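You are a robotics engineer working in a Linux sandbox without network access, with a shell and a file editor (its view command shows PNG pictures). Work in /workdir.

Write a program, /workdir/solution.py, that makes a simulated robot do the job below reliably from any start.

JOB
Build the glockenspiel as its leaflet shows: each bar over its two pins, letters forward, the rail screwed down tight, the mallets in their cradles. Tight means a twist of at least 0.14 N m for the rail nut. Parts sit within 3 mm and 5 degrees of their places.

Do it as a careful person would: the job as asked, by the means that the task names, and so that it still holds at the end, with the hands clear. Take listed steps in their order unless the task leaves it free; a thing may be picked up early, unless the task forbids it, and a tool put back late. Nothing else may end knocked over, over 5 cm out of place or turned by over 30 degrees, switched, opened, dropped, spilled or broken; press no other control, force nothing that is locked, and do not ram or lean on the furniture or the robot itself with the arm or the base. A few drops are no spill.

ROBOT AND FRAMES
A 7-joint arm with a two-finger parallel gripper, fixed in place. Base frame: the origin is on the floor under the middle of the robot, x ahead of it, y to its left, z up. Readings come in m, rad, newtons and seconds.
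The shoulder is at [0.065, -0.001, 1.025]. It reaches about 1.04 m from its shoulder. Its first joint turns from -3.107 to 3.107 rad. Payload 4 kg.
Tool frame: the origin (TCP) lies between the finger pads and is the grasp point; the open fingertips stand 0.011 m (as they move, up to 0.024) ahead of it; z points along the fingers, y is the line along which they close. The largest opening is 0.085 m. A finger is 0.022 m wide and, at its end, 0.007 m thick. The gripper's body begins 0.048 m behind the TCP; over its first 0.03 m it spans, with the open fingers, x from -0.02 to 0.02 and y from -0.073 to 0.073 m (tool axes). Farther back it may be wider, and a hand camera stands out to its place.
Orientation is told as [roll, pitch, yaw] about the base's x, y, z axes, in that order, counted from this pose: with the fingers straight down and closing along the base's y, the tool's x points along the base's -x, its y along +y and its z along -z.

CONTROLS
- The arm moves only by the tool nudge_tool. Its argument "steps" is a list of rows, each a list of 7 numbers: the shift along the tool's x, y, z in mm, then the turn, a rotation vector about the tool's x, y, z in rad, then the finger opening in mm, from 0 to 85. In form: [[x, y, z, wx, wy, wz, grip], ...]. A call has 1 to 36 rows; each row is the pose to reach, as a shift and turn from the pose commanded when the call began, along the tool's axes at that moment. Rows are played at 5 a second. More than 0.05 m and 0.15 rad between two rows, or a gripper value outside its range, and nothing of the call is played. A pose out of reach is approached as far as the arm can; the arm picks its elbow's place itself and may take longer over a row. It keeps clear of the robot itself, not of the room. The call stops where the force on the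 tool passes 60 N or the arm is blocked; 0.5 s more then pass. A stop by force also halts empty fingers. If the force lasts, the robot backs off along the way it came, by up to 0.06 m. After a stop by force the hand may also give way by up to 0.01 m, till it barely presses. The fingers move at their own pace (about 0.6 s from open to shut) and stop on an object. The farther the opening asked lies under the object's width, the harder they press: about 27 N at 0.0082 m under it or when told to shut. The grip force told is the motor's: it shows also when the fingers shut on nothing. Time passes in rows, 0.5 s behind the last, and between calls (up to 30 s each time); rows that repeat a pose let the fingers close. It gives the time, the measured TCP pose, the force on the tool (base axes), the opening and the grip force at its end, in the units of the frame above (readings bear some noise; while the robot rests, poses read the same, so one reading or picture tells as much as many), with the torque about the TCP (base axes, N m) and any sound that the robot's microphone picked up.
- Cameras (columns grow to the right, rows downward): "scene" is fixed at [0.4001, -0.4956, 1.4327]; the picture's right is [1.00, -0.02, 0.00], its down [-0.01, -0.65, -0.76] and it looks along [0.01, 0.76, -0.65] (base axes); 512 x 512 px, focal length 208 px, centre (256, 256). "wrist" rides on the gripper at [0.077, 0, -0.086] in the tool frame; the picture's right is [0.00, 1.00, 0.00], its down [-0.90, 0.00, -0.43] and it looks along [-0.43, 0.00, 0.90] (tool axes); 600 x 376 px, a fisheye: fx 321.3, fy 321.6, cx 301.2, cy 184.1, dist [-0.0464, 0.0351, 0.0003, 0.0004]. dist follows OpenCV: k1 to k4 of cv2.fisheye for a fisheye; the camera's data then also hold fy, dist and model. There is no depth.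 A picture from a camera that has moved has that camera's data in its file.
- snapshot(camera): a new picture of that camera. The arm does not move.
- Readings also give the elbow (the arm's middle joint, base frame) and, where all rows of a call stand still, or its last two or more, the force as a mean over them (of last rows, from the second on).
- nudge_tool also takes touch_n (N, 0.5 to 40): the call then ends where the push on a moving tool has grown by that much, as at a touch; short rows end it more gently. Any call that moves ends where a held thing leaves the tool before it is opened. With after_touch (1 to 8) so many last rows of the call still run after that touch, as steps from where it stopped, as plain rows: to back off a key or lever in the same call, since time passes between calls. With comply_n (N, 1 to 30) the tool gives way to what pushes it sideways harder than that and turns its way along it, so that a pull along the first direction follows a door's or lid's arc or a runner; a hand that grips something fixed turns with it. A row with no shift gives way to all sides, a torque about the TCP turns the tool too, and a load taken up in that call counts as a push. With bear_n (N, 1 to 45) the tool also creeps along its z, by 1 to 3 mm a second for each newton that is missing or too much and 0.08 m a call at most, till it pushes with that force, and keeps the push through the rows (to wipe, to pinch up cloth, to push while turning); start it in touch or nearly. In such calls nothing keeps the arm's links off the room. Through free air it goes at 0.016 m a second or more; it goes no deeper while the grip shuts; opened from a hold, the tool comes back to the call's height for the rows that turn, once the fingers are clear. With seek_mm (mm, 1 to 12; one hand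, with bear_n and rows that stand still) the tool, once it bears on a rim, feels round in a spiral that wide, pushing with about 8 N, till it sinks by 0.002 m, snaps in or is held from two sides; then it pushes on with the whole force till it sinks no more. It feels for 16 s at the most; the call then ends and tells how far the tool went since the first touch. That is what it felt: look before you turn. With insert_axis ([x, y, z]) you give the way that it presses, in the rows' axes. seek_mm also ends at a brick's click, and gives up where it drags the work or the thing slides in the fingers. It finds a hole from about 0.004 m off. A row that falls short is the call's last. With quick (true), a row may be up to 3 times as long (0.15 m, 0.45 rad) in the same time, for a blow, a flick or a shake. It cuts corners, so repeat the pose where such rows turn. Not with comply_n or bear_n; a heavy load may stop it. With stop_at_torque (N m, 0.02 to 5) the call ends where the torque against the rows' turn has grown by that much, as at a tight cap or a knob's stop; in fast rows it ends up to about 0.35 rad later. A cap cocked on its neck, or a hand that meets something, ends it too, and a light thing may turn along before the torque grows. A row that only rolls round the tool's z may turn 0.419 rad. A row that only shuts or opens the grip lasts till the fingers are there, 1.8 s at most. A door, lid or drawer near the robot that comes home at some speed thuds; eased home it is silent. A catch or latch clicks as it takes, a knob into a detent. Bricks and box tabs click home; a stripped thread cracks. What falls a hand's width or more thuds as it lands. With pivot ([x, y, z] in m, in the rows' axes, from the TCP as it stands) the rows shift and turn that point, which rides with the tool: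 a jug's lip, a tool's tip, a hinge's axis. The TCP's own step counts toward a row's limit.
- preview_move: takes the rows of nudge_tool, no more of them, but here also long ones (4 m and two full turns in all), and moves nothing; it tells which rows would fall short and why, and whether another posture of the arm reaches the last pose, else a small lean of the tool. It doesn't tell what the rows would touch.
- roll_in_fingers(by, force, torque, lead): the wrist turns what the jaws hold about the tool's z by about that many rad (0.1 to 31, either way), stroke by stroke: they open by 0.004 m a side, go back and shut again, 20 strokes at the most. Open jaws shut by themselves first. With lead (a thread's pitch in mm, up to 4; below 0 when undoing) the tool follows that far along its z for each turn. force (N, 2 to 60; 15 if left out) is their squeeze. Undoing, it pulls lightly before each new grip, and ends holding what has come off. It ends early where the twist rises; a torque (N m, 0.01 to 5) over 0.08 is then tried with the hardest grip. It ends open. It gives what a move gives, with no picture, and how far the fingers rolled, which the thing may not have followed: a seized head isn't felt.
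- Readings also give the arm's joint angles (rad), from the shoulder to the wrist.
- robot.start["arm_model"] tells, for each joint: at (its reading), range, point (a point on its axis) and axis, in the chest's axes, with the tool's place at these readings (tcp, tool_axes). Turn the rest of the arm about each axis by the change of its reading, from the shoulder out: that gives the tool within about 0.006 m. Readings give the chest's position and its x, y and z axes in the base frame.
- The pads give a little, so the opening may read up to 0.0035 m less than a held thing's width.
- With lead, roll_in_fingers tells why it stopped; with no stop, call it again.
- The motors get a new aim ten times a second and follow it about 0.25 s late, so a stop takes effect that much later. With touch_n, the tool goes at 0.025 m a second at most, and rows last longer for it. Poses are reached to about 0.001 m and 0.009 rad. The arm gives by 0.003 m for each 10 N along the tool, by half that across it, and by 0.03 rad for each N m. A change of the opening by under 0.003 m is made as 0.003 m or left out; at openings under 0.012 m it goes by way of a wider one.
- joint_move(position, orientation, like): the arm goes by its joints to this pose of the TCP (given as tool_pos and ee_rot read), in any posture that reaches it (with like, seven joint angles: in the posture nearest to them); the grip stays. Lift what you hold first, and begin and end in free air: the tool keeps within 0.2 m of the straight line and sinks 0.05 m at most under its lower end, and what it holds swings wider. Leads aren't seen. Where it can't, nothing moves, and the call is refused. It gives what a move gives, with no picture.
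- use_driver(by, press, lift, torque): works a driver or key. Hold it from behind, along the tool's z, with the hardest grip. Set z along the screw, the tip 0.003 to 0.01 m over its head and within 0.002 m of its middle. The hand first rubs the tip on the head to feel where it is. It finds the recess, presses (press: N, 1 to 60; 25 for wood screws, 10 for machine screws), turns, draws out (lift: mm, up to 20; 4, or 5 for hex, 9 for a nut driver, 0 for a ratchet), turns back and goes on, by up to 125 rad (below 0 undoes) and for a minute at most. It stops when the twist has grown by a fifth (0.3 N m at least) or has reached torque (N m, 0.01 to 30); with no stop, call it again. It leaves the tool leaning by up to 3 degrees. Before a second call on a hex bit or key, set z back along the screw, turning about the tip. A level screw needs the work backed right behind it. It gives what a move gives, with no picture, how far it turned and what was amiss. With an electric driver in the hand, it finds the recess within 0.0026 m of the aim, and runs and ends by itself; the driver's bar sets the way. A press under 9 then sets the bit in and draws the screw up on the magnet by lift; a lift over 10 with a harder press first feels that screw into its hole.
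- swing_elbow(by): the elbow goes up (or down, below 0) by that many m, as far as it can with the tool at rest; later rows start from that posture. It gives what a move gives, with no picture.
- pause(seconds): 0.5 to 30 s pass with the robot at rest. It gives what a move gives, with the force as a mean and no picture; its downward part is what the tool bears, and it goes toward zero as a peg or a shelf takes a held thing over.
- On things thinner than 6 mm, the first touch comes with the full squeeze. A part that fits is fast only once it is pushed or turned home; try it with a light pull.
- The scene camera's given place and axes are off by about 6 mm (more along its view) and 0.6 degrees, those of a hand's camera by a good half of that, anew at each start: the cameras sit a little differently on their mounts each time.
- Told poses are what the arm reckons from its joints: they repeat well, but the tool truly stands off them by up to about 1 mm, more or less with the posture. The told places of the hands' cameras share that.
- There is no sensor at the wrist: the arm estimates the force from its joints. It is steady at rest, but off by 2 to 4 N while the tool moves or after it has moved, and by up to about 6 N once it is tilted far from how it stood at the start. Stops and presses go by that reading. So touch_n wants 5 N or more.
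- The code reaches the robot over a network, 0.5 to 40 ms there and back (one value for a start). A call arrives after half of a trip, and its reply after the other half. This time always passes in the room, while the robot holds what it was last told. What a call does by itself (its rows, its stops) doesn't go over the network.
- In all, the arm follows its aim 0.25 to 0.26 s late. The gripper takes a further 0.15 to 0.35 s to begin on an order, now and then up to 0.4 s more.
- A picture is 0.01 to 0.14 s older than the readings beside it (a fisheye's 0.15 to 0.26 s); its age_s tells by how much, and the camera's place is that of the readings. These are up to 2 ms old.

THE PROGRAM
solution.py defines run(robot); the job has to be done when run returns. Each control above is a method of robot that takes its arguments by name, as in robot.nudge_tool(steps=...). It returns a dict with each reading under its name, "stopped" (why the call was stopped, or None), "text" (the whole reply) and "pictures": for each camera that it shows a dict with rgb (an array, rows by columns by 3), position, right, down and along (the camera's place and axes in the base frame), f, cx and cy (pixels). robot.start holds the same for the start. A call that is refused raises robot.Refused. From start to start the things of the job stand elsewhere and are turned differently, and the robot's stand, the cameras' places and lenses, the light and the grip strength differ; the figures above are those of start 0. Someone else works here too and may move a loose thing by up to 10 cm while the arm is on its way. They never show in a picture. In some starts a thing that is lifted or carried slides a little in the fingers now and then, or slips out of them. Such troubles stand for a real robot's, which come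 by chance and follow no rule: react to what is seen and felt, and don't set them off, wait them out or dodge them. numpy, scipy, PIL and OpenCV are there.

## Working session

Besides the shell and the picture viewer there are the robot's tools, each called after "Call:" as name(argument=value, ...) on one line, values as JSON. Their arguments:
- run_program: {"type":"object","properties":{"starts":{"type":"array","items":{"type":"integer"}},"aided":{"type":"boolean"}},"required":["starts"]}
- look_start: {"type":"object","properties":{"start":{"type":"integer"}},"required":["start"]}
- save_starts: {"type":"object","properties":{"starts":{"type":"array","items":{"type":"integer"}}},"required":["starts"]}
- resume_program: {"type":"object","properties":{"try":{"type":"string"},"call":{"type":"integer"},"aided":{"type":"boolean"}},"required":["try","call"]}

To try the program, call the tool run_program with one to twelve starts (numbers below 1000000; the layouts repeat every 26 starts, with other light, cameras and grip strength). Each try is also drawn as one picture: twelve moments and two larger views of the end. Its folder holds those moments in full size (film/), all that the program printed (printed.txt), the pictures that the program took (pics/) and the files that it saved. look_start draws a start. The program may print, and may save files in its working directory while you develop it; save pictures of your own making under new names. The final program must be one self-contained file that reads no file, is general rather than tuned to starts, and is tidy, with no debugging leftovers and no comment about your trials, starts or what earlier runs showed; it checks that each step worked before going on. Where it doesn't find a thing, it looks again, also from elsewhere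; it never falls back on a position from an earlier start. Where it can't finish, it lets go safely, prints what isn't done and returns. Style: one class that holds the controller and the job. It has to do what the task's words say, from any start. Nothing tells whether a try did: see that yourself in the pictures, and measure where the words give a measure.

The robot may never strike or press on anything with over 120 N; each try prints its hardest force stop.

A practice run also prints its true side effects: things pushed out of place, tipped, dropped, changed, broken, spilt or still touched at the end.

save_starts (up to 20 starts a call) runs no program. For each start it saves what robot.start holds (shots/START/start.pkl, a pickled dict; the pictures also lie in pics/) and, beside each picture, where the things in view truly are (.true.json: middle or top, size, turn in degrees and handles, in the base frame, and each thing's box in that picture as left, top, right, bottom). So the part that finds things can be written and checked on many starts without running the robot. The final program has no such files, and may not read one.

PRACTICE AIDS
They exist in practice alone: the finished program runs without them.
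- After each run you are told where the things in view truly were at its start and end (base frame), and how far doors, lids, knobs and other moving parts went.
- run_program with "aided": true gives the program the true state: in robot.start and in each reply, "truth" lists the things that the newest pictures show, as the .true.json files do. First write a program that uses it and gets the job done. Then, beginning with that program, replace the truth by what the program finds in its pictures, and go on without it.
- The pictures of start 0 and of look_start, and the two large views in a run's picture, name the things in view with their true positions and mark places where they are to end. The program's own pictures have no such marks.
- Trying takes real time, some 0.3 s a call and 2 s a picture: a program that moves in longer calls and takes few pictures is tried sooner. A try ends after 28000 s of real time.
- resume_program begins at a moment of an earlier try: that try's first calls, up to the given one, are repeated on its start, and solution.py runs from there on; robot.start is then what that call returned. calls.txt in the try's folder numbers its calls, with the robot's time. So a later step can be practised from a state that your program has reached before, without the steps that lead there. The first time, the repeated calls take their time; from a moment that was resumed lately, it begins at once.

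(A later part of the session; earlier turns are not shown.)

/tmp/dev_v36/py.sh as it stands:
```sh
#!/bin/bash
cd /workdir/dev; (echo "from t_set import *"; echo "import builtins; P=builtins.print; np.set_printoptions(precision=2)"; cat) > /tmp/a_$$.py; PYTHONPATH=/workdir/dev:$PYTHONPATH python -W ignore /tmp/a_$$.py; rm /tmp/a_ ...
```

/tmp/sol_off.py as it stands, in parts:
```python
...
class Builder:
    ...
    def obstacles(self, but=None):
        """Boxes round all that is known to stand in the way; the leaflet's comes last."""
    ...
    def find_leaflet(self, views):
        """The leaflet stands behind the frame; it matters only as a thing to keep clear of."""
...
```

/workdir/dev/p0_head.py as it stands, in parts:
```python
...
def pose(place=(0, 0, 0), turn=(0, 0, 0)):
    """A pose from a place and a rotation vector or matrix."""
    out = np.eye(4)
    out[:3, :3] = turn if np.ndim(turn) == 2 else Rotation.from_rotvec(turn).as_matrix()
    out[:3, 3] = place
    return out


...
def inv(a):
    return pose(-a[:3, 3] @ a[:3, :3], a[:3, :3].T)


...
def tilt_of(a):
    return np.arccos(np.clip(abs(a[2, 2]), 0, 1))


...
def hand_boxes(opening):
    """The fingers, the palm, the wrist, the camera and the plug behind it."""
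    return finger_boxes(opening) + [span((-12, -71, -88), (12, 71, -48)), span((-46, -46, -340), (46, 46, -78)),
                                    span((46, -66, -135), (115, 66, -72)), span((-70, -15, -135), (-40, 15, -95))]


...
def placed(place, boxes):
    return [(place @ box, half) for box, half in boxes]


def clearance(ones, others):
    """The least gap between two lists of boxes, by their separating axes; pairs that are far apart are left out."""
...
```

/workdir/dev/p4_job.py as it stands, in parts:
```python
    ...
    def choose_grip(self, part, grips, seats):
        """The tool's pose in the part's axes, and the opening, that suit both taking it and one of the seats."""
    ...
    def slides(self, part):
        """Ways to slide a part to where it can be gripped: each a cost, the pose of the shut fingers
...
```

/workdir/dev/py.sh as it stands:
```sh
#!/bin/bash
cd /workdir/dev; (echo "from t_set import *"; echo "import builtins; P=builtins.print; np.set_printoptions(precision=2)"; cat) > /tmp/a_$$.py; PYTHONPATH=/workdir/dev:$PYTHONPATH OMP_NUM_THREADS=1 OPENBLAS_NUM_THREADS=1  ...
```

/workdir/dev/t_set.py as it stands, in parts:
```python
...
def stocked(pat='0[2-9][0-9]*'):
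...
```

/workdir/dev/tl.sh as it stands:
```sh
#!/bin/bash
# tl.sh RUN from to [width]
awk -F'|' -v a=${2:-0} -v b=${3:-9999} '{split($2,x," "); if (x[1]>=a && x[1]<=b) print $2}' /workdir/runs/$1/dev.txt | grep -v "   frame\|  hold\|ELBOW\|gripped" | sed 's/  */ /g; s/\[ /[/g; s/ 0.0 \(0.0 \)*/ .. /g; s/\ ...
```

```bash
cd /workdir/dev; head -c 29000 p4_job.py
```

```text
    # ---------------------------------------------------------------- taking a part

    def strain(self, tool):
        """How awkward a pose is for the arm; infinite if it cannot take it."""
        if not self.reachable(tool):
            return np.inf
        return (tilt_of(tool) + 0.1 * abs(wrap(yaw_of(tool) - self.bearing(tool[:3, 3])))
                + 15 * max(0, self.stretch(tool) - EASY_STRETCH))

    def effort(self, tool, opening, obstacles):
        """The strain of a pose, and more where the hand has little room; infinite if it has none."""
        strain = self.strain(tool)
        if strain == np.inf:
            return strain
        boxes = placed(tool, hand_boxes(opening))
        room, to_leaflet = clearance(boxes, obstacles[:-1]), clearance(boxes, obstacles[-1:])
        if room < 0.4 * MM or to_leaflet < -9 * MM:
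            return np.inf
        return strain + 100 * max(0, 4 * MM - room) + 20 * max(0, 15 * MM - to_leaflet) + 200 * max(0, 3 * MM - to_leaflet)

    def choose_seat(self, part, held, seats, obstacles):
        """The cost of the easiest of some seats for a part that is held so, and that seat."""
        least, best, back = np.inf, part.seat, inv(held)
        for bound, extra, seat in sorted(((extra + self.strain(self.frame @ seat @ back), extra, seat)
                                          for extra, seat in seats), key=lambda way: way[0]):
            if bound >= least:
                break
            cost = extra + self.effort(shifted(self.frame @ seat @ back, part.hover * UP), part.width + 7 * MM, obstacles)
            if cost < least:
                least, best = cost, seat
        return least, best

    def choose_grip(self, part, grips, seats):
        """The tool's pose in the part's axes, and the opening, that suit both taking it and one of the seats."""
        obstacles, least, best = self.obstacles(part), np.inf, None
        for bound, extra, grip in sorted(((extra + self.strain(part.pose @ grip), extra, grip) for extra, grip in grips),
                                         key=lambda way: way[0]):
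            if bound >= least:
                break
            tools = [shifted(part.pose @ grip, high * UP) for high in (0, APPROACH)]
            extra += 0.3 * sum(np.all(np.less(gap(tools[0], tried), (12 * MM, 0.35))) for tried in part.tried) ** 2
            cost, opening = min((extra + narrow + max(self.effort(tool, part.width + spare, obstacles) for tool in tools),
                                 part.width + spare) for narrow, spare in ((0, 13 * MM), (0.15, 8 * MM), (0.4, 5 * MM)))
            if cost < least:
                cost += self.choose_seat(part, inv(grip), seats, obstacles)[0]
            if cost < least:
                least, best = cost, (grip, opening)
        return best

    def lay_bys(self, part):
        """Free places across the mats or before the frame, as seats; the more room round one, the less it costs."""
        obstacles, seats = self.obstacles(part), []
        if part.kind == 'rail':
            spots = [self.frame @ flat((x, y, part.half[2])) for x, y in product((-0.02, 0, 0.02), (-0.15, -0.135))]
        else:
            spots = [mat @ flat((x, y, MAT[2] + part.half[2]), yaw)
                     for mat, x, y, yaw in product(self.mats, (-0.02, 0.02), np.linspace(0, 0.09, 7), (-0.25, 0, 0.25))]
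        for spot in spots:
            margins = sum(clearance([(spot, part.half + (10 * MM, wide * MM, 0))], obstacles) > 0 for wide in (6, 18, 30))
            seats += [(2 / margins, inv(self.frame) @ spot @ flat((0, 0, 0), turn)) for turn in (0, np.pi) if margins]
        return seats

    def errands(self, part):
        """What may be done with a part, the most useful first, each with the grips and the seats for it.
        What lies askew is laid on a free spot, and what lies the wrong way up is turned over there."""
        if not part.face_down and not part.on_edge:
            yield self.put, part.grips, [(cost + 0.15 * gap(part.pose, self.frame @ seat)[1], seat)
                                         for cost, seat in part.seats]
        grips, spots = part.grips, self.lay_bys(part)
        if part.kind == 'mallet':
            grips, spots = grips + part.turning, [(cost, spot) for cost, spot in spots if spot[0, 0] > 0]
        elif part.kind == 'nut' and (part.on_edge or part.face_down):
            tip = pose(turn=(0, -1.05, 0)) if part.on_edge else pose(5 * MM * UP, (0, 1.35, 0))
            stands = [(cost, spot @ flat((0, 0, 0), yaw) @ tip) for (cost, spot), yaw in product(spots, (0, np.pi / 2))]
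            if part.on_edge:
                yield self.roll_over, grips, stands
            for side in (1.4, -1.4, 1.0, -1.0, 2.0, -2.0) if part.face_down else ():
                part.pose = flat(part.pose[:3, 3], self.bearing(part.pose[:3, 3]) + side)
                yield self.roll_over, part.turning, stands
        elif part.on_edge:
            yield self.roll_over, grips, [(cost, spot @ pose(turn=(roll, 0, 0)))
                                          for (cost, spot), roll in product(spots, (-0.7, 0.7))]
        elif part.face_down:
            obstacles, foot = self.obstacles(part), pose((part.length / 2, 0, 0))
            stands = [(cost + 4 * angle, spot @ foot @ pose(turn=(0, angle, 0)) @ inv(foot) @ pose(turn=np.pi * axis))
                      for (cost, spot), angle, axis in product(spots, (1.2, 1.3, 1.4), np.eye(3)[:2])]
            turning = [(self.choose_seat(part, inv(grip), stands, obstacles)[0], grip) for _, grip in part.turning]
            yield self.tip_over, turning, stands
            spots = [(cost + min(extra + self.effort(self.frame @ spot @ grip, part.width + 11 * MM, obstacles)
                                 for extra, grip in turning), spot) for cost, spot in spots]
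        yield self.lay_down, grips, spots
        roll = np.arctan2(part.pose[2, 1], part.pose[2, 2])
        upright = pose(turn=(-roll, 0, 0)) @ pose(-0.8 * part.half[1] * abs(np.sin(roll)) * UP)
        yield (self.lay_down, [(cost, upright @ grip) for cost, grip in grips],
               [(cost, spot @ inv(upright)) for cost, spot in spots])

    def slides(self, part):
        """Ways to slide a part to where it can be gripped: each a cost, the pose of the shut fingers
        behind the part or on its top, which of the two it is, and the shift."""
        def pushing(tool, by):
            return max(self.effort(shifted(tool, share * by + 2 * MM * UP), 0.0, obstacles) for share in (0, 0.3, 0.7, 1))

        obstacles, level = self.obstacles(part), flat(part.pose[:3, 3], yaw_of(part.pose))
        least = min(clearance([(shifted(level, MM * UP), part.half)], obstacles), 0) - MM
        front = min(apply(inv(self.frame), level[:3, 3])[1], -0.15) - 5 * MM
        for angle in np.arange(8) * np.pi / 4:
            way = level @ flat((0, 0, 0), angle)
            for distance in np.arange(15, 125, 10) * MM:
                there = shifted(level, distance * way[:3, 0])
                if (clearance([(shifted(there, MM * UP), part.half)], obstacles) < least
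                        or apply(inv(self.frame), there[:3, 3])[1] < front):
                    break
                if any(self.effort(there @ grip, part.width + 11 * MM, obstacles) < 2.5 for _, grip in part.grips):
                    by, spots = (distance + 6 * MM) * way[:3, 0], [(0, 0, part.half[2])]
                    if part.kind == 'nut' or abs(np.sin(2 * angle)) < 0.5:
                        back = part.half[round(abs(np.sin(angle)))] + 15 * MM
                        spots += [(-back, side, MM - part.half[2]) for side in (0, -5 * MM, 5 * MM)]
                    for on_top, group in ((True, spots[:1]), (False, spots[1:])):
                        tools = [way @ pose(spot) @ grip_at(0, 0, turn, lean, 0.0)
                                 for spot, turn, lean in product(group, np.arange(16) * np.pi / 8, (0, 0.3, 0.6, 0.9))
                                 if on_top or abs(np.sin(2 * turn)) < 0.5]
                        for cost, tool in sorted(((pushing(tool, by), tool) for tool in tools), key=lambda way: way[0])[:1]:
                            yield cost + 10 * distance + on_top, tool, on_top, by
                    break

    def slide(self, part):
        """Pushes or draws a part that cannot be gripped to a freer spot, by another way if one has failed."""
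        ways = sorted((way for way in self.slides(part) if way[0] < np.inf), key=lambda way: way[0])
        print('   slides', [(round(float(w[0]), 1), w[2], np.round(w[3] @ self.frame[:3, :2] * 1e3).tolist()) for w in ways])  # DEV
        if ways:
            _, tool, on_top, by = ways[sum(gap(part.pose, other)[0] < 8 * MM for other in part.stuck) % len(ways)]
            part.stuck.append(part.pose)
            self.travel(shifted(tool, APPROACH * UP), 0.0)
            self.lower(self.rows(self.aim, shifted(tool, -5 * MM * UP * on_top), 0.003))
            if on_top:
                self.move(shifted(self.aim, by), step=0.004, bear_n=9)
            else:
                self.move(shifted(self.aim, 2 * MM * UP * bool(self.reading['stopped'])))
                self.move(shifted(self.aim, by), step=0.004, touch_n=14)
                self.move(shifted(self.aim, -3 * MM * unit(by)))
            part.pose = shifted(part.pose, (self.tool - tool)[:3, 3] * (1, 1, 0))

    def plan(self, part):
        """The best errand that a grip allows, its seats, that grip and the opening; else the part is pushed."""
        for errand, grips, seats in self.errands(part):
            way = self.choose_grip(part, grips, seats)
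            if way:
                return errand, seats, *way
        self.slide(part)
        raise Setback('there was no room for the fingers')

    def approach(self, part):
        """Brings the open fingers over a part and makes sure that it still lies there. Returns the plan."""
        for _ in range(3):
            errand, seats, grip, opening = self.plan(part)
            self.travel(shifted(part.pose @ grip, APPROACH * UP), opening)
            view = self.look()
            slack = (2, 2, 0, 0, 0, 40) if part.kind == 'nut' else (4, 4, 0, 0, 0, 40)
            place = self.fit([view], part.outline, part.pose, slack, (10, 7, 5, 3, 2, 1.5))[0]
            mark = max(self.likeness(view, part, place), self.agreement(view, part, place))
            print(part.name, 'seen', errand.__name__, fmt(inv(self.frame) @ place), round(mark, 2), 'tool', fmt(inv(self.frame) @ self.tool), opening)  # DEV
            distance, angle = gap(part.pose, place)
            if mark < 0.58 or distance < 7 * MM and angle < 0.15:
                break
            part.pose = place
        part.tried.append(part.pose @ grip)
        if mark < 0.58 or distance > 7 * MM:
            raise Setback('it is not where it was')
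        part.pose = place
        return errand, seats, grip

    def lower(self, poses, force=6.0):
        """Goes down through poses until the hand touches. Returns how far it is still above the last."""
        self.play(poses, touch_n=force)
        return self.tool[2, 3] - poses[-1][2, 3]

    def holding(self):
        return self.reading['gripper_force'] > 8 and -3.6 * MM < self.reading['width'] - self.part.width < 3 * MM

    def pick(self, part, grip):
        tool = part.pose @ grip
        self.move(shifted(tool, APPROACH * 0.6 * UP), step=0.01, rest=0)
        short = self.lower(self.rows(self.aim, tool, 0.004) + [tool] * 2)
        if short > 2 * MM:
            short = self.lower(self.rows(self.aim, tool, 0.002) + [tool] * 2)
        if short > {'nut': 5, 'rail': 4}.get(part.kind, 2) * MM:
            part.tried.append(tool)
            raise Setback('the fingers met something on their way down')
        if self.reading['stopped']:
            self.move(shifted(self.aim, 1.5 * MM * UP))
        self.set_fingers(0.0)
        self.part, self.held = part, inv(self.tool) @ part.pose
        self.held[1, 3] = 0
        print('   gripped', self.reading['width'], self.reading['gripper_force'], fmt(grip @ inv(self.tool) @ part.pose), round(short * 1e3, 1))  # DEV
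        if not self.holding():
            raise Setback('the fingers did not close on it')
        self.carry(shifted(self.aim, 20 * MM * UP), step=0.007)

    def carry(self, tool, **options):
        why = self.move(tool, rest=2, **options)
        if why or not self.holding():
            raise Setback(why or 'it slipped out of the fingers')

    def lay_down(self, part, seats):
        """Lowers the held part onto one of these spots and lets it go."""
        tool = self.frame @ self.choose_seat(part, self.held, seats, self.obstacles())[1] @ inv(self.held)
        self.travel(shifted(tool, 20 * MM * UP))
        self.lower(self.rows(self.aim, tool, 0.003))
        state(self, '   laid')  # DEV
        self.release()

    def tip_over(self, part, seats):
        """Stands the held bar on its far end, past the upright, and lets it fall on its back."""
        self.lay_down(part, seats)
        upright = part.pose[:3, 0] * np.sign(part.pose[2, 0])
        foot = part.pose[:3, 3] - upright * part.length / 2
        part.pose = flat(foot + BAR_HEIGHT / 2 * UP, np.arctan2(upright[1], upright[0])) @ pose((part.length / 2, 0, 0))

    def roll_over(self, part, seats):
        """Sets a nut that is upside down on its rim, or lays flat what stands on its edge, a nut with its +x face up."""
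        self.lay_down(part, seats)
        ahead = -part.pose[:3, 2] if part.kind == 'nut' else part.pose[:3, 0]
        vars(part).update(part.forms[not part.on_edge], face_down=False)
        part.pose = flat(part.pose[:3, 3], np.arctan2(ahead[1], ahead[0]))

    # ---------------------------------------------------------------- seating a part

    def check_hold(self, view):
        """Measures how the part lies in the fingers: as before, or else somewhere round there after a slide."""
        part, fits = self.part, []
        slack = {'nut': (2, 2, 1, 20, 20, 0), 'mallet': (6, 1, 2, 0, 80, 20)}.get(part.kind, (5, 1, 2, 15, 80, 20))
        slides = product(np.array([0, -6, 6, -13, 13]) * MM, (0,) if part.kind == 'nut' else (0, -0.1, 0.1))
        for slide, pitch in [(0, 0), *slides]:
            guess = view['tool'] @ pose((0, 0, 0.02), (0, pitch, 0)) @ pose((slide, 0, -0.02)) @ self.held
            place = self.fit([view], part.outline, guess, slack, (8, 5, 3, 2, 1.5) if fits else (3, 2, 1.5))[0]
            fits.append((self.agreement(view, part, place) - 0.04 * min(len(fits), 2), place))
            if fits[-1][0] > 0.85:
                break
        mark, place = max(fits, key=lambda fit: fit[0])
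        print('   hold', fmt(inv(view['tool'] @ self.held) @ place), round(mark, 2), len(fits))  # DEV
        if mark < (0.35 if part.kind == 'nut' else 0.5):
            raise Setback('it does not lie well in the fingers')
        self.held = inv(view['tool']) @ place
        return place

    def aim_at_seat(self, part, seats):
        """Brings the held part over its seat by sight, and returns the seat's pose."""
        seat, frame = self.choose_seat(part, self.held, seats, self.obstacles())[1], self.frame
        self.travel(shifted(frame @ seat, (part.hover + 10 * MM) * UP) @ inv(self.held))
        for _ in range(4):
            if not self.holding():
                raise Setback('it slipped out of the fingers')
            view = self.look()
            frame = self.follow_frame([view], bulk(part, self.check_hold(view)))
            nearby = [(extra + gap(seat, other)[1], other) for extra, other in seats]
            cost, seat = self.choose_seat(part, self.held, nearby, self.obstacles())
            if cost == np.inf:
                raise Setback('it cannot be seated the way it is held')
            target = shifted(frame @ seat, part.hover * UP) @ inv(self.held)
            distance, angle = gap(self.tool, target)
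            if distance < 3 * MM and angle < 0.03:
                break
            self.carry(target, step=0.005)
        return frame @ seat

    def descent(self, seat, high, low, step, wiggle=0.0, swing=0.0, about=(0, 0, 0), dip=0.0):
        """Tool poses that sink the held part between two heights over its seat. It circles by
        `wiggle`, swings about its point `about`, and that point hangs lowest by the angle `dip`."""
        poses, pivot = [], apply(seat, about)
        count = int(np.ceil((high - low) / step))
        for k, z in enumerate(np.linspace(high, low, count + 1)):
            share, phase = min(1, k / 2, (count - k) / 2), k * np.pi / 3
            shift = wiggle * share * np.array([np.cos(phase), np.sin(phase), 0]) + z * UP
            turn = swing * share * np.sin(phase) * UP + dip * np.cross(UP, unit(pivot - seat[:3, 3]))
            poses.append(pose(pivot + shift, turn) @ pose(-pivot) @ seat @ inv(self.held))
        return poses

    def feel_for_stud(self):
        """Circles ever wider with the nut bearing on the stud's tip, until it drops on."""
        start = self.tool
        for angles in np.arange(36).reshape(-1, 3) * np.pi / 6:
            self.play([shifted(start, np.array([radius * np.cos(angle), radius * np.sin(angle), -2]) * MM)
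                       for angle, radius in zip(angles, 0.7 + 0.14 * angles)])
            print('   feel', np.round((self.tool-start)[:3,3]@self.frame[:3,:3]*1e3,1), self.reading['ft_force'])  # DEV
            if self.tool[2, 3] < start[2, 3] - 1.4 * MM:
                break
        self.aim = self.tool

    def sink(self, part, seat, wide):
        """Lowers the held part onto its pins, studs or cradles, circling that widely. Tells whether it went on."""
        if part.kind == 'bar':
            short = self.lower(self.descent(seat, 12 * MM, 5.8 * MM, 0.8 * MM, 0.6 * wide))
            allowed = 1.8 * MM
        elif part.kind == 'mallet':
            short = self.lower(self.descent(seat, 13 * MM, 1 * MM, 1 * MM))
            allowed = 3 * MM
        elif part.kind == 'nut':
            poses, allowed = self.descent(seat, 13 * MM, 7 * MM, 0.35 * MM, 0.6 * MM), 2 * MM
            short = self.lower(poses, 5)
            if short > allowed:
                print('   touch', np.round((self.tool-poses[-1])[:3,3]@self.frame[:3,:3]*1e3,1), self.reading['ft_force'])  # DEV
                self.feel_for_stud()
                short = self.lower(self.rows(self.aim, shifted(self.aim, (poses[-1] - self.aim)[2, 3] * UP), MM), 5)
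        else:
            near = (np.sign(self.held[0, 0]) * STUD_X, 0, 0)
            self.play(self.descent(seat, 21 * MM, 15.5 * MM, 0.3 * MM, 1.1 * wide, 0, near, 0.014)
                      + self.descent(seat, 15.2 * MM, 10 * MM, 0.3 * MM, 0, 0.01, near, 0.014), touch_n=9)
            state(self, '   rail')  # DEV
            short = np.inf if self.reading['stopped'] else self.lower(self.descent(seat, 11 * MM, 0.5 * MM, 1 * MM), 8)
            allowed = 12 * MM
        print('   sink', round(short * 1e3, 1), fmt(inv(seat) @ self.tool @ self.held), (self.reading['stopped'] or '')[:40])  # DEV
        return short < allowed

    def release(self):
        part = self.part
        part.pose = self.tool @ self.held
        self.set_fingers(part.width + 7 * MM)
        self.part, across = None, self.aim[:3, 1]
        self.move(shifted(self.aim, 25 * MM * unit(UP - across * across[2])), step=0.008, rest=2)

    def put(self, part, seats):
        for wide in (0.8, 0.8, 1.3, 1.8):
            seat = self.aim_at_seat(part, seats)
            if self.sink(part, seat, wide * MM) and self.holding():
                self.release()
                return
            self.carry(shifted(seat, part.hover * UP) @ inv(self.held), step=0.004)
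        raise Setback('it does not go onto its place')

    def offset(self, views, part):
        """How far the ends of a part are beside its seat and above it; infinite if it is not there."""
        others = [box for other in self.kit if other.done and other is not part and other.seat[2, 3] >= part.seat[2, 3]
                  for box in bulk(other, self.frame @ other.seat)]
        seat = self.follow_frame(views, bulk(part, self.frame @ part.seat)) @ part.seat
        slack = {'nut': (2, 2, 3, 50, 50, 0), 'mallet': (4, 2, 2, 0, 15, 20),
                 'rail': (3, 3, 3, 20, 15, 10), 'bar': (3, 3, 4, 15, 60, 30)}[part.kind]
        place, share = max((self.fit(views, part.outline, shifted(seat, high * UP), slack, (6, 4, 3, 2, 1.5), others)
                            for high in (0, 3 * MM, 6 * MM)[:3 if part.kind == 'nut' else 1]), key=lambda fit: fit[1])
        ends = np.array([[-0.6], [0.6]]) * part.half * (1, 0, 0)
        errors = apply(place, ends) - apply(seat, ends)
        print('   sits', part.name, len(views), fmt(inv(seat) @ place), round(share, 2))  # DEV
        if share < 0.45:
            return np.inf, np.inf
        part.pose = place
        return np.linalg.norm(errors[:, :2], axis=1).max(), errors[:, 2].max()

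    def near_seat(self, part):
        return part.pose is not None and not part.on_edge and any(
            np.all(np.less(gap(part.pose, self.frame @ seat), (20 * MM, 0.5))) for _, seat in part.seats)

    def sits(self, part, views=None):
        """Whether a part lies in its place; a nut may still stand high on its stud."""
        beside, above = self.offset(views or self.close_views(part, self.frame @ part.seat), part)
        return beside < 2.2 * MM and above < {'nut': 9.5, 'mallet': 6.5}.get(part.kind, 3.5) * MM

    def check_seat(self, part):
        """Looks at a part that has just been let go. A nut has to rest on the start of the thread."""
        if not self.sits(part, [self.look()] if part.kind == 'bar' else None):
            raise Setback('it does not sit in its place')
        if part.kind == 'nut' and (part.pose - self.frame @ part.seat)[2, 3] < 3 * MM:
            part.face_down = True
            raise Setback('it slides over the thread this way up')

    # ---------------------------------------------------------------- screwing

    def choose_stroke(self, nut):
        """The tool poses of one clockwise stroke round a stud, as upright and as long as reach allows."""
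        centre, obstacles = flat(apply(self.frame, nut.seat[:3, 3])), self.obstacles(nut)
        for lean, swing in ((0, 1.1), (0.15, 0.9), (0.3, 0.8), (0.45, 0.75), (0.6, 0.6), (0.75, 0.5)):
            for middle in self.bearing(centre[:3, 3]) + np.array([0, -0.3, 0.3]):
                stroke = [centre @ grip_at(0, -4 * MM, middle + turn, lean, nut.width)
                          for turn in np.linspace(swing, -swing, round(16 * swing) + 1)]
                if all(self.stretch(tool) < 0.715 and self.effort(tool, 0.028, obstacles) < np.inf for tool in stroke):
                    return stroke, 2 * swing
        raise Failure(f'the {nut.name} is out of reach')

    def twist(self, nut, stroke):
        """Makes one stroke on a nut with the hardest grip. Counts the signs that the nut stood fast: the
        twist ends the stroke, and the pads ride up over the nut's knurls, which widens the opening."""
        self.aim = blend(self.aim, self.tool, 0.6)
        self.play(stroke[:1] * 2)
        self.set_fingers(0.0)
        widths, count, stopped = [self.reading['width']], 4 if len(stroke) > 10 else 2, None
        if abs(widths[0] - nut.width) > 3.6 * MM:
            raise Setback('the fingers did not close on it')
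        for first in range(1, len(stroke), count):
            stopped = self.play(stroke[first:first + count], stop_at_torque=TWIST)
            widths.append(self.reading['width'])
            if stopped:
                break
        if stopped and 'torque' not in stopped:
            raise Setback(f'the stroke ended early: {stopped}')
        self.log.append(f"{np.diff(widths).max() * 1e3:.1f}{'S' if stopped else ''}")  # DEV
        self.set_fingers(0.029)
        self.move(stroke[0], rest=0)
        return bool(stopped) + int(np.diff(widths).max() > 0.35 * MM)

    def screw(self, nut):
        """Turns a nut until it stands fast stroke after stroke, and looks whether it is down on the rail."""
        stroke, angle = self.choose_stroke(nut)
        self.unflip()
        self.travel(shifted(stroke[0], APPROACH * UP), 0.03)
        if self.lower(self.rows(self.aim, stroke[0], 0.004) + stroke[:1]) > 3 * MM:
            raise Setback('the fingers met something on their way down')
        fast = 0
        self.log = []  # DEV
        for _ in range(int(9 * 2 * np.pi / angle)):
            signs = self.twist(nut, stroke)
            fast = fast + signs if signs else 0
            if fast >= 4:
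                break
        print('   screw', round(angle, 2), round(len(self.log) * angle / 2 / np.pi, 1), *self.log)  # DEV
        self.move(shifted(self.aim, APPROACH * UP), step=0.01)
        if fast < 4 or self.offset(self.close_views(nut, self.frame @ nut.seat), nut)[1] > 1.5 * MM:
            raise Setback('it is not yet tight on the rail')

    # ---------------------------------------------------------------- the job

    def set_down(self):
        """Puts a held part back where it was taken, or else onto what lies under it, and lifts the hand."""
        part = self.part
        if part is not None and self.holding():
            home = part.pose @ inv(self.held)
            with suppress(Setback):
                self.move(shifted(self.aim, 15 * MM * UP), step=0.005)
                self.travel(shifted(home, APPROACH * UP))
            self.lower(self.rows(self.aim, shifted(self.aim, (self.table - self.aim[2, 3]) * UP), 0.003))
        if part is not None:
            part.pose = flat((self.tool @ self.held)[:3, 3], yaw_of(self.tool @ self.held))
            self.part = None
        if self.opening == 0 and (part is not None or self.reading['width'] > 2 * MM):
            self.set_fingers(min(self.reading['width'] + 9 * MM, 0.085))
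        self.rise(0.11)

    def unflip(self):
        """Takes the empty hand high up and turns the wrist back, if that has flipped over."""
        if self.reading['joint angles'][5] < 0:
            print('FLIPPED', np.round(self.reading['joint angles'], 2))  # DEV
            perch = self.perch(self.bearing(self.frame[:3, 3]))
            for _ in range(3):
                with suppress(Setback):
                    self.travel(perch)
            self.unwind(perch)

    def install(self, part):
        """Takes a part to its place. After each setback it looks afresh where the part and the frame are."""
        for attempt in range(16):
            try:
                self.unflip()
                if attempt > 1:
                    self.check_frame()
                seated = self.near_seat(part) and self.sits(part)
                if not seated and (attempt or part.pose is None or self.near_seat(part) or part.face_down
                                   or part.kind == 'nut'):
                    self.locate(part)
                    seated = self.near_seat(part) and self.sits(part)
                if not seated or part.face_down:
                    errand, seats, grip = self.approach(part)
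                    self.pick(part, grip)
                    errand(part, seats)
                    if errand != self.put:
                        continue
                    self.check_seat(part)
                if part.kind == 'nut':
                    self.screw(part)
                part.done = True
                return
            except (Setback, self.robot.Refused) as why:
                print(f'The {part.name}: {why}.')
                self.set_down()
        raise Failure(f'the {part.name} could not be fitted')

    def complete(self, kind):
        """Installs all parts of a kind, and again those that a last look does not find in their places."""
        parts = [part for part in self.kit if part.kind == kind]
        for _ in range(3):
            for part in parts:
                if not part.done:
                    self.install(part)
            if kind in ('rail', 'nut'):
                return
            views = self.close_views(parts[0], self.frame @ parts[len(parts) // 2].seat)
            for part in parts:
                part.done = self.sits(part, views)
            if all(part.done for part in parts):
                return
        raise Failure(f'the {kind}s do not stay in their places')

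    def prepare(self):
        for _ in range(3):
            try:
                self.find_frame()
                self.calibrate()
                return self.take_stock()
            except (Setback, self.robot.Refused) as why:
                print(f'Getting ready: {why}.')
                self.rise(0.25)
        raise Failure('the work cannot be made out')

    def rise(self, height):
        self.move(shifted(self.aim, UP * max(0, self.table + height - self.aim[2, 3])), step=0.015, rest=2)
        self.aim = self.tool

    def build(self):
        try:
            self.prepare()
            for kind in ('bar', 'rail', 'nut', 'mallet'):
            
```

```bash
cd /workdir/dev; tail -c 600 p4_job.py; cat t_set.py t_plan.py t_roll.txt t_stock.txt t_exam.txt rs.sh ed.py
```

```text
   self.aim = self.tool

    def build(self):
        try:
            self.prepare()
            for kind in ('bar', 'rail', 'nut', 'mallet'):
                self.complete(kind)
        except (Setback, Failure, self.robot.Refused) as why:
            print(f'Stopped: {why}.')
        with suppress(Setback, self.robot.Refused):
            self.set_down()
            self.rise(0.2)
        missing = [part.name for part in self.kit if not part.done]
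        print('Not done: ' + ', '.join(missing) + '.' if missing else 'The glockenspiel is built.')


def run(robot):
    Builder(robot).build()
from lg import *
m=mod(); globals().update({k:v for k,v in vars(m).items() if not k.startswith('__') and k!='load'}); np.set_printoptions(suppress=True,precision=1,linewidth=200)
rng=np.random.default_rng(0)
def triples(L,tag):
    i=0
    while i<len(L)-2:
        if all(tag in L[i+k]['tags'][:3] for k in range(3)): yield i; i+=3
        else: i+=1
def tp(V,p):
    for v in V:
        for t in v['truth'] or []:
            if t['name']=='tone bar' and abs(t['size'][1]-p.length)<0.001: return flat(np.array(t['centre'])+UP*0.0005,np.radians(t['yaw'])+np.pi/2)
if __name__=='__main__':
  for run,name,idx in (('026_start4','teal bar',(58,63,68,73)),('026_start4','yellow bar',(46,)),('026_start0','yellow bar',(26,30)),('026_start3','red bar',(18,22))):
    b,L=load(m,run); p=[p for p in b.kit if p.name==name][0]
    for i in idx:
        V=L[i:i+3]; restore(b,V[0]); T=tp(V,p); out=''
        for cr in (False,True):
            m.CR[0]=cr; R=[]
            for k in range(8):
                g=T@pose(rng.normal(size=3)*(2,2,3)*MM,rng.normal(size=3)*(0.05,0.02,0.02))
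                P,s=b.fit(V,p.outline,g,(6,5,8,120,100,60),(14,10,7,5,3,2,1.5)); R.append((s*100,(P[2,3]-T[2,3])*1e3,np.degrees(rotvec(inv(T)@P)[0])))
            R=np.array(sorted(R)); out+=f" | {R[-1]} {R[4]} {R[0]} lvl {b.fit(V,p.outline,T,(3,3,0,0,0,30),(5,3,2,1.5))[1]:.2f}"
        print(name[:3],i,round((T[2,3]-b.table)*1e3,1),out)
def dry(b):
    def mv(*c,**k): b.aim=c[-1]; b.n=len(c)
    b.lift_elbow=lambda:None; b.move=mv; b.set_fingers=lambda o:setattr(b,"opening",o); b.__class__=type('Dry',(m.Builder,),{'tool':property(lambda s:s.aim)})
def stocked(pat='0[2-9][0-9]*'):
    seen=set()
    for run in [os.path.basename(r) for r in sorted(glob.glob('/workdir/runs/'+pat))[::-1] if os.path.exists(r+'/log.pkl')]:
        s=int(run.split('start')[-1])%26
        if s in seen: continue
        try: b,L=load(m,run)
        except Exception: continue
        ia=[i for i,v in enumerate(L) if v['tags'][0]=='approach']
        if not ia or L[0]['tags'][0]!='find_frame' or any(L[ia[0]]['poses'][p.name] is None for p in b.kit[:8]): continue
        seen.add(s); restore(b,L[ia[0]]); dry(b); yield run,b,L
from off import *
m=module(['p0_head.py','p1_motion.py','p2_find.py','p3_cal.py','p4_job.py','dbg.py']); globals().update({k:v for k,v in vars(m).items() if not k.startswith('__')})
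from truths import truth
extra={s%26:T for s,b,V,T in sets(m)}
for s in map(int,sys.argv[1:]):
    r=Dummy(); r.start=pickle.load(open(f'/workdir/shots/{s}/start.pkl','rb')); b=Builder(r); T=extra.get(s,truth(s))
    tp=lambda t:flat(t['centre'],np.radians(t['yaw']))
    t=[t for t in T if t['name']=='glockenspiel frame'][0]; b.frame=flat((*t['centre'][:2],0.725),np.radians(t['yaw']))
    for t in T:
        if 'leaflet' in t['name']: b.leaflet=flat((*t['centre'][:2],0.725),np.radians(t['yaw']))@pose((0,-0.095,0))
    def play(poses,opening=None,**k):
        b.aim=poses[-1]; b.opening=opening or b.opening; b.reading=dict(b.reading,tool_pos=b.aim[:3,3],ee_rot=Rotation.from_matrix(b.aim[:3,:3]@np.diag([-1.,1,-1])).as_euler('xyz'))
    b.play=play; b.look=lambda:1; t0=time.time(); b.aim=hand(apply(b.frame,(0,-0.1,0.2)),0.7,0.3)
    for p in b.kit:
        name={'bar':'tone bar','rail':'keeper rail','nut':'rail nut','mallet':'mallet'}[p.kind]
        tt=[t for t in T if t['name']==name and (p.kind!='bar' or abs(t['size'][1]-p.length)<0.001)]
        tt=tt[int(p.name[:5] in('right','front')):]
        if tt: p.pose=tp(tt[0])@flat((0,0,0.0005*(p.kind=='bar')),np.pi/2*(p.kind=='bar'))
    b.mats=b.find_mats(); b.survey=lambda *a:[]; b.take_stock(); out=[]
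    for p in b.kit:
        if p.pose is None: p.done=True; p.pose=b.frame@p.seat; continue
        try:
            if p.kind=='nut' and len(b.close_views(p,p.pose))<3: out.append('FEWVIEWS')
            w=b.choose_grip(p,p.grips,p.seats)
            if w is None: raise Setback('no room')
            g,o=w; G=p.pose@g; b.travel(shifted(G,APPROACH*UP),o); b.part,b.held=p,inv(g); b.aim=shifted(G,0.02*UP)
            c,seat=b.choose_seat(p,b.held,p.seats,b.obstacles()); H=shifted(b.frame@seat,(p.hover+0.01)*UP)@g; b.travel(H); b.part=None; b.aim=shifted(H,0.01*UP)
            if p.kind=='nut' and (tilt_of(G)>0.5 or o<0.03): out.append(f"{p.kind[0]}{tilt_of(G):.2f}/{b.stretch(G)*1e3:.0f}/{o*1e3:.0f}"+(f"/roll{tilt_of(seat):.2f}/{b.stretch(H):.3f}" if p.kind=='rail' and tilt_of(seat)>0 else '')+(f"/L{clearance(placed(G,hand_boxes(o)),b.obstacles()[-1:])*1e3:.0f}/s{b.choose_stroke(p)[1]}" if p.kind=='nut' else ''))
        except (Setback,Failure) as e: out.append(f'{p.name}:{e}'.upper()); b.part=None
        p.done=True
    print(s,' '.join(out),round(time.time()-t0))
m.print=lambda *a:None
for run,b,L in stocked('04[16]*'):
    out=run
    for q in b.kit[:9]: q.done=True
    for p in b.kit[9:11]:
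        p.pose=b.frame@p.seat; p.face_down=True
        for step in range(4):
            for errand,grips,seats in b.errands(p):
                way=b.choose_grip(p,grips,seats)
                if way: break
            if not way: out+=' NONE'; break
            out+=f' {errand.__name__[:4]}'
            if errand==b.put: break
            c,s=b.choose_seat(p,inv(way[0]),seats,b.obstacles(p)); t0=p.pose@way[0]; t1=b.frame@s@way[0]
            out+=f"({tilt_of(t0):.1f},{tilt_of(t1):.1f},{c:.1f})"
            try:
                b.aim=hand(apply(b.frame,(0,-0.05,0.2)),0.5); b.travel(shifted(t0,APPROACH*UP),way[1])
                b.aim=shifted(t0,20*MM*UP); b.part,b.held=p,inv(way[0]); b.travel(shifted(t1,20*MM*UP))
            except m.Setback: out+='NOWAY'
            b.part=None; p.pose=b.frame@s
            if errand==b.roll_over:
                top=-p.pose[:3,2]; vars(p).update(p.forms[not p.on_edge]); p.pose=flat(np.r_[p.pose[:2,3],b.table+MAT[2]+p.half[2]],np.arctan2(top[1],top[0]))
        p.done=True; out+=' |'
    P(out)
import json
for run in sorted(os.path.basename(r) for r in glob.glob('/workdir/runs/'+os.environ['R'])):
    b,L=load(m,run); V=[v for v in L if 'take_stock' in v['tags']]; restore(b,V[-1]); b.mats=[]
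    for p in b.kit: p.pose=None
    it=iter([V[k:k+10] for k in range(0,len(V),10)]+[[]]*3); b.survey=lambda *a: next(it); old=b.leaflet; b.leaflet=None; b.find_leaflet(V[2:8]); lf=None if b.leaflet is None or old is None else np.round(gap(old,b.leaflet)[0]*1e3); b.take_stock()
    T=[t for v in V for t in v['truth'] or []]; out=''
    for p in b.kit:
        if p.pose is None: out+=f' NO {p.name}'; continue
        if T:
            e=min((p.pose[:3,3]-np.array(t.get('centre',(9,9,9)))+(p.kind=='mallet')*p.pose[:3,0]*0.004 for t in T),key=np.linalg.norm)*1e3
            if np.abs(e).max()>2.7 or p.face_down: out+=f' {p.name} {e} {p.face_down}'
    P(run,len(V),len(L),lf,'min',min((round(b.judge(V,p,p.pose),2),p.name) for p in b.kit if p.pose is not None),out)
import re
OUT=[]; m.print=lambda *a:OUT.append(a)
for run in [os.path.basename(r) for r in sorted(glob.glob('/workdir/runs/'+os.environ['R'])) if os.path.exists(r+'/log.pkl')]:
    try: b,L=load(m,run)
    except Exception: continue
    for l in open(f'/workdir/runs/{run}/dev.txt'):
        if 'examined' not in l: continue
        i=int(l.split('|')[1].split()[0]); name=l.split('|')[1].split(' ',1)[1].split(' examined')[0]
        x=np.array(re.findall(r'-?\d+\.?\d*',l.split('examined')[1]),float)
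        V=[v for v in L[max(0,i-2):i+1] if 'examine' in v['tags'][:4]]
        if not V: continue
        restore(b,V[-1]); p=[q for q in b.kit if q.name==name][0]; g=p.pose
        if g is None: continue
        found=[b.settle(V,p,g)]
        if found[0][0]<0.75: found+=[b.settle(V,p,pl) for _,pl in b.search(V,p,astray=True)[:2]]
        mark,pl=max(found,key=lambda e:e[0]); q=(inv(b.frame)@pl)[:3,3]*1e3
        T=[np.array(t['centre']) for v in V for t in v['truth'] or [] if 'centre' in t and p.kind in t['name']]
        e=lambda q:min([np.linalg.norm(t-apply(b.frame,q/1e3)) for t in T],default=9)*1e3
        if np.linalg.norm(q-x[:3])>2 and max(mark,x[6:].max())>0.5 or (mark<0.6)!=(x[6:].max()<0.6): P(run,i,name,'new',q,round(mark,2),f'e{e(q):.0f}','old',x[:3],x[6:].max(),f'e{e(x[:3]):.0f}')
#!/bin/bash
# rs.sh RUN view parts [extra files]: prepares a resume experiment and prints the call number
cd /workdir/dev; echo "$1,$2,$3" > case.txt; ./mk.sh p4_job.py dbg.py $4 exp10.py; grep snapshot ../runs/$1/calls.txt | sed -n "$(($2+1))p"
def sub(f,a,b,n=1):
    s=open(f).read(); assert s.count(a)>=1,(f,a[:60]); open(f,'w').write(s.replace(a,b) if n==0 else s.replace(a,b,n))
def between(f,a,b,new):
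    s=open(f).read(); i=s.index(a); j=s.index(b,i) if b else len(s); open(f,'w').write(s[:i]+new+s[j:])
```

```bash
cd /workdir/dev; (OMP_NUM_THREADS=1 timeout 500 python -W ignore t_plan.py 0 3 7 12 14 19 24 > /tmp/plan.txt 2>&1 &) ; timeout 400 ./py.sh < t_roll.txt 2>&1 | cut -c1-200 | tail -14; sleep 20; cat /tmp/plan.txt | cut -c1-200
```

```text
046_start63 roll(1.1,0.3,0.9) roll(0.3,0.8,1.5) roll(1.1,0.3,0.9) roll(0.3,0.8,1.5) | roll(0.9,0.5,1.2) roll(0.6,0.5,1.2) roll(1.1,0.3,0.9) roll(0.3,0.8,1.5) |
046_start51 roll(0.9,0.5,1.2) roll(0.9,0.2,0.8) roll(0.9,0.5,1.2) roll(0.9,0.2,0.8) | roll(0.9,0.5,1.2) roll(0.9,0.2,0.8) roll(0.9,0.5,1.2) roll(0.9,0.2,0.8) |
046_start49 roll(0.9,0.5,1.2) roll(0.9,0.2,0.8) roll(0.9,0.5,1.2) roll(0.9,0.2,0.8) | roll(0.9,0.5,1.2) roll(0.9,0.2,0.8) roll(0.9,0.5,1.2) roll(0.9,0.2,0.8) |
046_start48 roll(1.0,0.4,1.0) roll(0.2,0.9,1.7) roll(1.0,0.4,1.0) roll(0.2,0.9,1.7) | roll(0.9,0.5,1.1) roll(0.2,0.9,1.7) roll(1.0,0.4,1.0) roll(0.2,0.9,1.7) |
046_start47 roll(1.0,0.4,1.1) roll(0.6,0.5,1.2) roll(1.0,0.4,1.1) roll(0.6,0.5,1.2) | roll(0.9,0.5,1.2) roll(0.6,0.5,1.2) roll(1.0,0.4,1.1) roll(0.6,0.5,1.2) |
046_start46 roll(0.9,0.5,1.2) roll(0.9,0.2,0.8) roll(0.9,0.5,1.2) roll(0.9,0.2,0.8) | roll(0.9,0.5,1.2) roll(0.9,0.2,0.8) roll(0.9,0.5,1.2) roll(0.9,0.2,0.8) |
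041_start52 roll(1.0,0.4,1.0) roll(0.3,0.8,1.5) roll(1.1,0.3,0.9) roll(0.3,0.8,1.5) | roll(0.9,0.5,1.2) roll(0.6,0.5,1.2) roll(1.1,0.3,0.9) roll(0.3,0.8,1.5) |
041_start44 roll(0.9,0.4,1.2) roll(0.9,0.2,0.8) roll(0.9,0.4,1.2) roll(0.9,0.2,0.8) | roll(0.9,0.4,1.2) roll(0.8,0.3,1.1) roll(0.9,0.4,1.2) roll(0.8,0.3,1.1) |
041_start43 roll(1.0,0.4,1.0) roll(0.2,0.9,1.7) roll(1.0,0.4,1.0) roll(0.2,0.9,1.7) | roll(0.9,0.5,1.1) roll(0.1,0.9,1.7) roll(1.0,0.4,1.0) roll(0.2,0.9,1.7) |
041_start42 roll(1.0,0.4,1.2) roll(0.0,1.1,1.8) roll(0.9,0.5,1.3) roll(0.0,1.1,1.8) | roll(1.0,0.4,1.2) roll(0.0,1.1,1.8) roll(0.9,0.5,1.3) roll(0.0,1.1,1.8) |
041_start41 roll(0.9,0.5,1.2) roll(0.9,0.2,0.8) roll(0.9,0.5,1.2) roll(0.9,0.2,0.8) | roll(0.9,0.5,1.2) roll(0.9,0.2,0.8) roll(0.9,0.5,1.2) roll(0.9,0.2,0.8) |
041_start19 roll(1.0,0.4,1.0) roll(0.2,0.9,1.7) roll(1.0,0.4,1.0) roll(0.2,0.9,1.7) | roll(0.9,0.5,1.1) roll(0.2,0.9,1.7) roll(1.0,0.4,1.0) roll(0.2,0.9,1.7) |
0 RIGHT NUT:NO ROOM 1
ELBOW [-0.38  0.63 -0.96  1.41  0.52  1.36  2.56]
Traceback (most recent call last):
  File "/workdir/dev/t_plan.py", line 26, in <module>
    g,o=w; G=p.pose@g; b.travel(shifted(G,APPROACH*UP),o); b.part,b.held=p,inv(g); b.aim=shifted(G,0.02*UP)
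                       ~~~~~~~~^^^^^^^^^^^^^^^^^^^^^^^^^^
  File "/tmp/sol_off.py", line 598, in travel
    self.lift_elbow()
    ~~~~~~~~~~~~~~~^^
  File "/tmp/sol_off.py", line 514, in lift_elbow
    self.reading = self.robot.swing_elbow(by=0.25)
                   ^^^^^^^^^^^^^^^^^^^^^^
AttributeError: 'Dummy' object has no attribute 'swing_elbow'
```

```bash
cd /workdir/dev; sed -i 's/b.play=play; b.look=lambda:1;/b.play=play; b.lift_elbow=lambda:None; b.look=lambda:1;/' t_plan.py; (OMP_NUM_THREADS=1 timeout 500 python -W ignore t_plan.py $(seq 0 12) > /tmp/plan.txt 2>&1 &) ; OMP_NUM_THREADS=1 timeout 500 python -W ignore t_plan.py $(seq 13 25) 2>&1 | cut -c1-200; sleep 5; cat /tmp/plan.txt | cut -c1-200
```

```text
13 n0.77/694/35/L104/s2.2 2
14  2
15  2
16  5
17  3
18  2
19 n0.66/685/27/L1/s2.2 3
20  3
21  2
22  2
23 n0.87/724/35/L14/s1.8 2
24  6
25 RIGHT NUT:NO ROOM 2
0 RIGHT NUT:NO ROOM 1
1  2
2  2
3  3
4  2
5  2
6  2
7  2
8 n0.54/681/35/L280/s1.5 3
9  2
10  1
11 n0.54/687/35/L8/s1.8 2
12 n0.54/672/35/L222/s2.2 2
```

```bash
cd /workdir/dev; grep -h "nut seen\|slides" ../runs/041_start52/dev.txt ../runs/046_start51/dev.txt | cut -c1-170 | head; ./py.sh <<'E'
m.print=lambda *a:None
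for run,b,L in stocked('04[1-6]*'):
    out=run
    for q in b.kit[:9]: q.done=True
    for p in b.kit[9:11]:
        if p.pose is None: out+=' none'; continue
        w=b.choose_grip(p,p.grips,p.seats)
        out+=f" {np.round((inv(b.frame)@p.pose)[:3,3]*1e3)} "+('NO' if w is None else f"{tilt_of(p.pose@w[0]):.2f}/{w[1]*1e3:.0f}/L{clearance(placed(p.pose@w[0],hand_boxes(w[1])),b.obstacles()[-1:])*1e3:.0f}")
    P(out)
E
```

```text
410|81 left nut seen put [-338.3   -12.02   11.  ] [ 0.   -0.   45.29] 1.0 tool [-338.44  -11.75   63.23] [-179.83   -0.11  108.75] 0.035
446|88 left nut seen put [-257.55   22.5    11.  ] [-0.  -0.  45.3] 1.0 tool [-257.86   22.74   62.73] [-179.89    0.11  101.48] 0.035
786|104 right nut seen put [353.58 255.78   6.  ] [ 0.   -0.   42.05] 0.96 tool [350.71 240.76  57.03] [-179.48  -55.81   79.09] 0.035
104|23    slides [(1.0, False, [1.0, 101.0]), (2.0, True, [-71.0, 72.0])]
322|64    slides [(0.2, False, [21.0, 4.0]), (0.2, False, [-4.0, 21.0]), (1.2, True, [-4.0, 21.0]), (1.2, True, [-17.0, 12.0]), (1.2, True, [-21.0, -4.0]), (1.2, True, [-
348|68    slides [(0.2, False, [0.0, 21.0]), (0.2, False, [21.0, -0.0]), (1.6, True, [-15.0, 15.0]), (1.6, True, [-21.0, 0.0]), (1.6, True, [-15.0, -15.0]), (1.6, True, [
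375|72    slides [(0.2, False, [0.0, 21.0]), (0.2, False, [21.0, -0.0]), (1.6, True, [-15.0, 15.0]), (1.6, True, [-21.0, 0.0]), (1.6, True, [-15.0, -15.0]), (1.6, True, [
405|76    slides [(0.2, False, [-0.0, 21.0]), (0.2, False, [21.0, 0.0]), (1.6, True, [-15.0, 15.0]), (1.6, True, [-15.0, -15.0]), (1.6, True, [-0.0, 21.0]), (1.6, True, [
432|80    slides [(0.2, False, [-0.0, 21.0]), (0.2, False, [21.0, 0.0]), (1.6, True, [-0.0, 21.0]), (1.6, True, [-15.0, 15.0]), (1.6, True, [-21.0, -0.0]), (1.6, True, [-
459|84    slides [(0.2, False, [21.0, -0.0]), (0.2, False, [0.0, 21.0]), (1.6, True, [0.0, 21.0]), (1.6, True, [-15.0, 15.0]), (1.6, True, [-21.0, 0.0]), (1.6, True, [-15
046_start63 [-350. -233.    6.] 0.00/35/L322 [258. 155.   6.] 0.54/35/L7
046_start51 [-354.   -9.   11.] 0.00/35/L182 [276. 192.   6.] 0.66/35/L4
046_start49 [-333.   59.   11.] 0.00/35/L17 [311. 264.   6.] NO
046_start48 [-309.  192.    6.] 0.25/35/L98 [323.   4.  11.] 0.25/35/L151
046_start47 [-195.   27.    6.] 0.00/35/L34 [187. 138.   6.] NO
046_start46 [-260.  182.    6.] 0.41/35/L5 [ 301. -160.    6.] 0.00/35/L307
041_start52 [-338.  -12.   11.] 0.00/35/L169 [326. 271.   6.] NO
041_start44 [-191.   38.   11.] 0.00/35/L72 [349.  46.  11.] 0.41/35/L163
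041_start43 [-432.  -47.    6.] 0.00/35/L284 [  18. -209.    6.] 0.25/35/L323
041_start42 [-240.   33.   11.] 0.25/35/L80 [  17. -142.    6.] 0.41/35/L231
041_start41 [-384. -197.    6.] 0.00/35/L323 [240.  28.  11.] 0.25/35/L83
041_start19 [ -23. -209.    6.] 0.00/35/L231 [271. 172.   6.] 0.66/27/L1
```

```bash
cd /workdir/dev; ./tl.sh 041_start52 95 106 170 | head -12; ./py.sh <<'E'
m.print=lambda *a:None
for run,b,L in stocked('04[1-6]*'):
    if run[-2:] not in ('49','47','52'): continue
    for q in b.kit[:10]: q.done=True
    p=b.kit[10]
    w=b.choose_grip(p,p.grips,p.seats)
    P(run,np.round((inv(b.frame)@p.pose)[:3,3]*1e3),w is None, np.round((inv(b.frame)@b.leaflet)[:3,3]*1e3),[(round(float(w[0]),1),w[2],np.round(w[3]@b.frame[:3,:2]*1e3).tolist()) for w in b.slides(p) if w[0]<np.inf])
E
```

```text
96 sink .. [-0.65 1.02 7. ] [0.23 0.01 0.01] 
97 sits left nut 1 [0.56 1.56 6.96] [0.05 0.64 0 ] 0.86
97 screw 2.2 6.7 .. 1.2S 1.2S
100 sits left nut 3 [-0.28 -0.22 -0.49] [1.5 -0.95 -0.03] 0.74
103 right nut examined [352 254 6. ] [0. 0 42] [0.96]
104 right nut seen put [353 255 6. ] [0. 0 42] 0.96 tool [350 240 57] [-179 -55 79] 0.035
106 sink 0.3 [-0.26 0.22 7.19] [-0.23 0.15 -0.25] Traceback (most recent call last):
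  File "/tmp/a_12401.py", line 9, in <module>
    P(run,np.round((inv(b.frame)@p.pose)[:3,3]*1e3),w is None, np.round((inv(b.frame)@b.leaflet)[:3,3]*1e3),[(round(float(w[0]),1),w[2],np.round(w[3]@b.frame[:3,:2]*1e3).tolist()) for w in b.slides(p) if w[0]<np.inf])
                                                                         ~~~~~~~~~~~~^~~~~~~~~~
ValueError: matmul: Input operand 1 does not have enough dimensions (has 0, gufunc core with signature (n?,k),(k,m?)->(n?,m?) requires 1)
```

```bash
cd /workdir/dev; ./py.sh <<'E'
m.print=lambda *a:None
for run,b,L in stocked('04[1-6]*'):
    if run[-2:] not in ('49','47','52'): continue
    for q in b.kit[:10]: q.done=True
    p=b.kit[10]
    if b.leaflet is None:
        V=[v for v in L if 'take_stock' in v['tags']]; b.find_leaflet(V[2:8]); P('leaflet was None', len(V), b.leaflet is None)
    w=b.choose_grip(p,p.grips,p.seats)
    P(run,np.round((inv(b.frame)@p.pose)[:3,3]*1e3),w is None, b.leaflet is not None and np.round((inv(b.frame)@b.leaflet)[:3,3]*1e3),[(round(float(w[0]),1),w[2],np.round(w[3]@b.frame[:3,:2]*1e3).tolist()) for w in b.slides(p) if w[0]<np.inf])
E
```

```text
leaflet was None 10 False
046_start49 [311. 264.   6.] False [-14. 172.   0.] [(4.9, True, [-14.0, 16.0]), (2.6, True, [21.0, -2.0])]
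leaflet was None 10 False
046_start47 [187. 138.   6.] False [  2. 176.   0.] [(1.9, True, [16.0, 14.0]), (1.9, False, [16.0, 14.0]), (1.9, True, [-14.0, 16.0]), (1.9, False, [-14.0, 16.0]), (1.6, True, [-21.0, 1.0]), (0.7, False, [-21.0, 1.0]), (1.6, True, [-16.0, -14.0]), (2.2, False, [-16.0, -14.0]), (1.6, True, [-1.0, -21.0]), (2.8, False, [-1.0, -21.0]), (1.6, True, [14.0, -16.0]), (2.2, False, [14.0, -16.0]), (1.8, True, [21.0, -1.0]), (0.5, False, [21.0, -1.0])]
041_start52 [326. 271.   6.] True [ 35. 127.   0.] []
```

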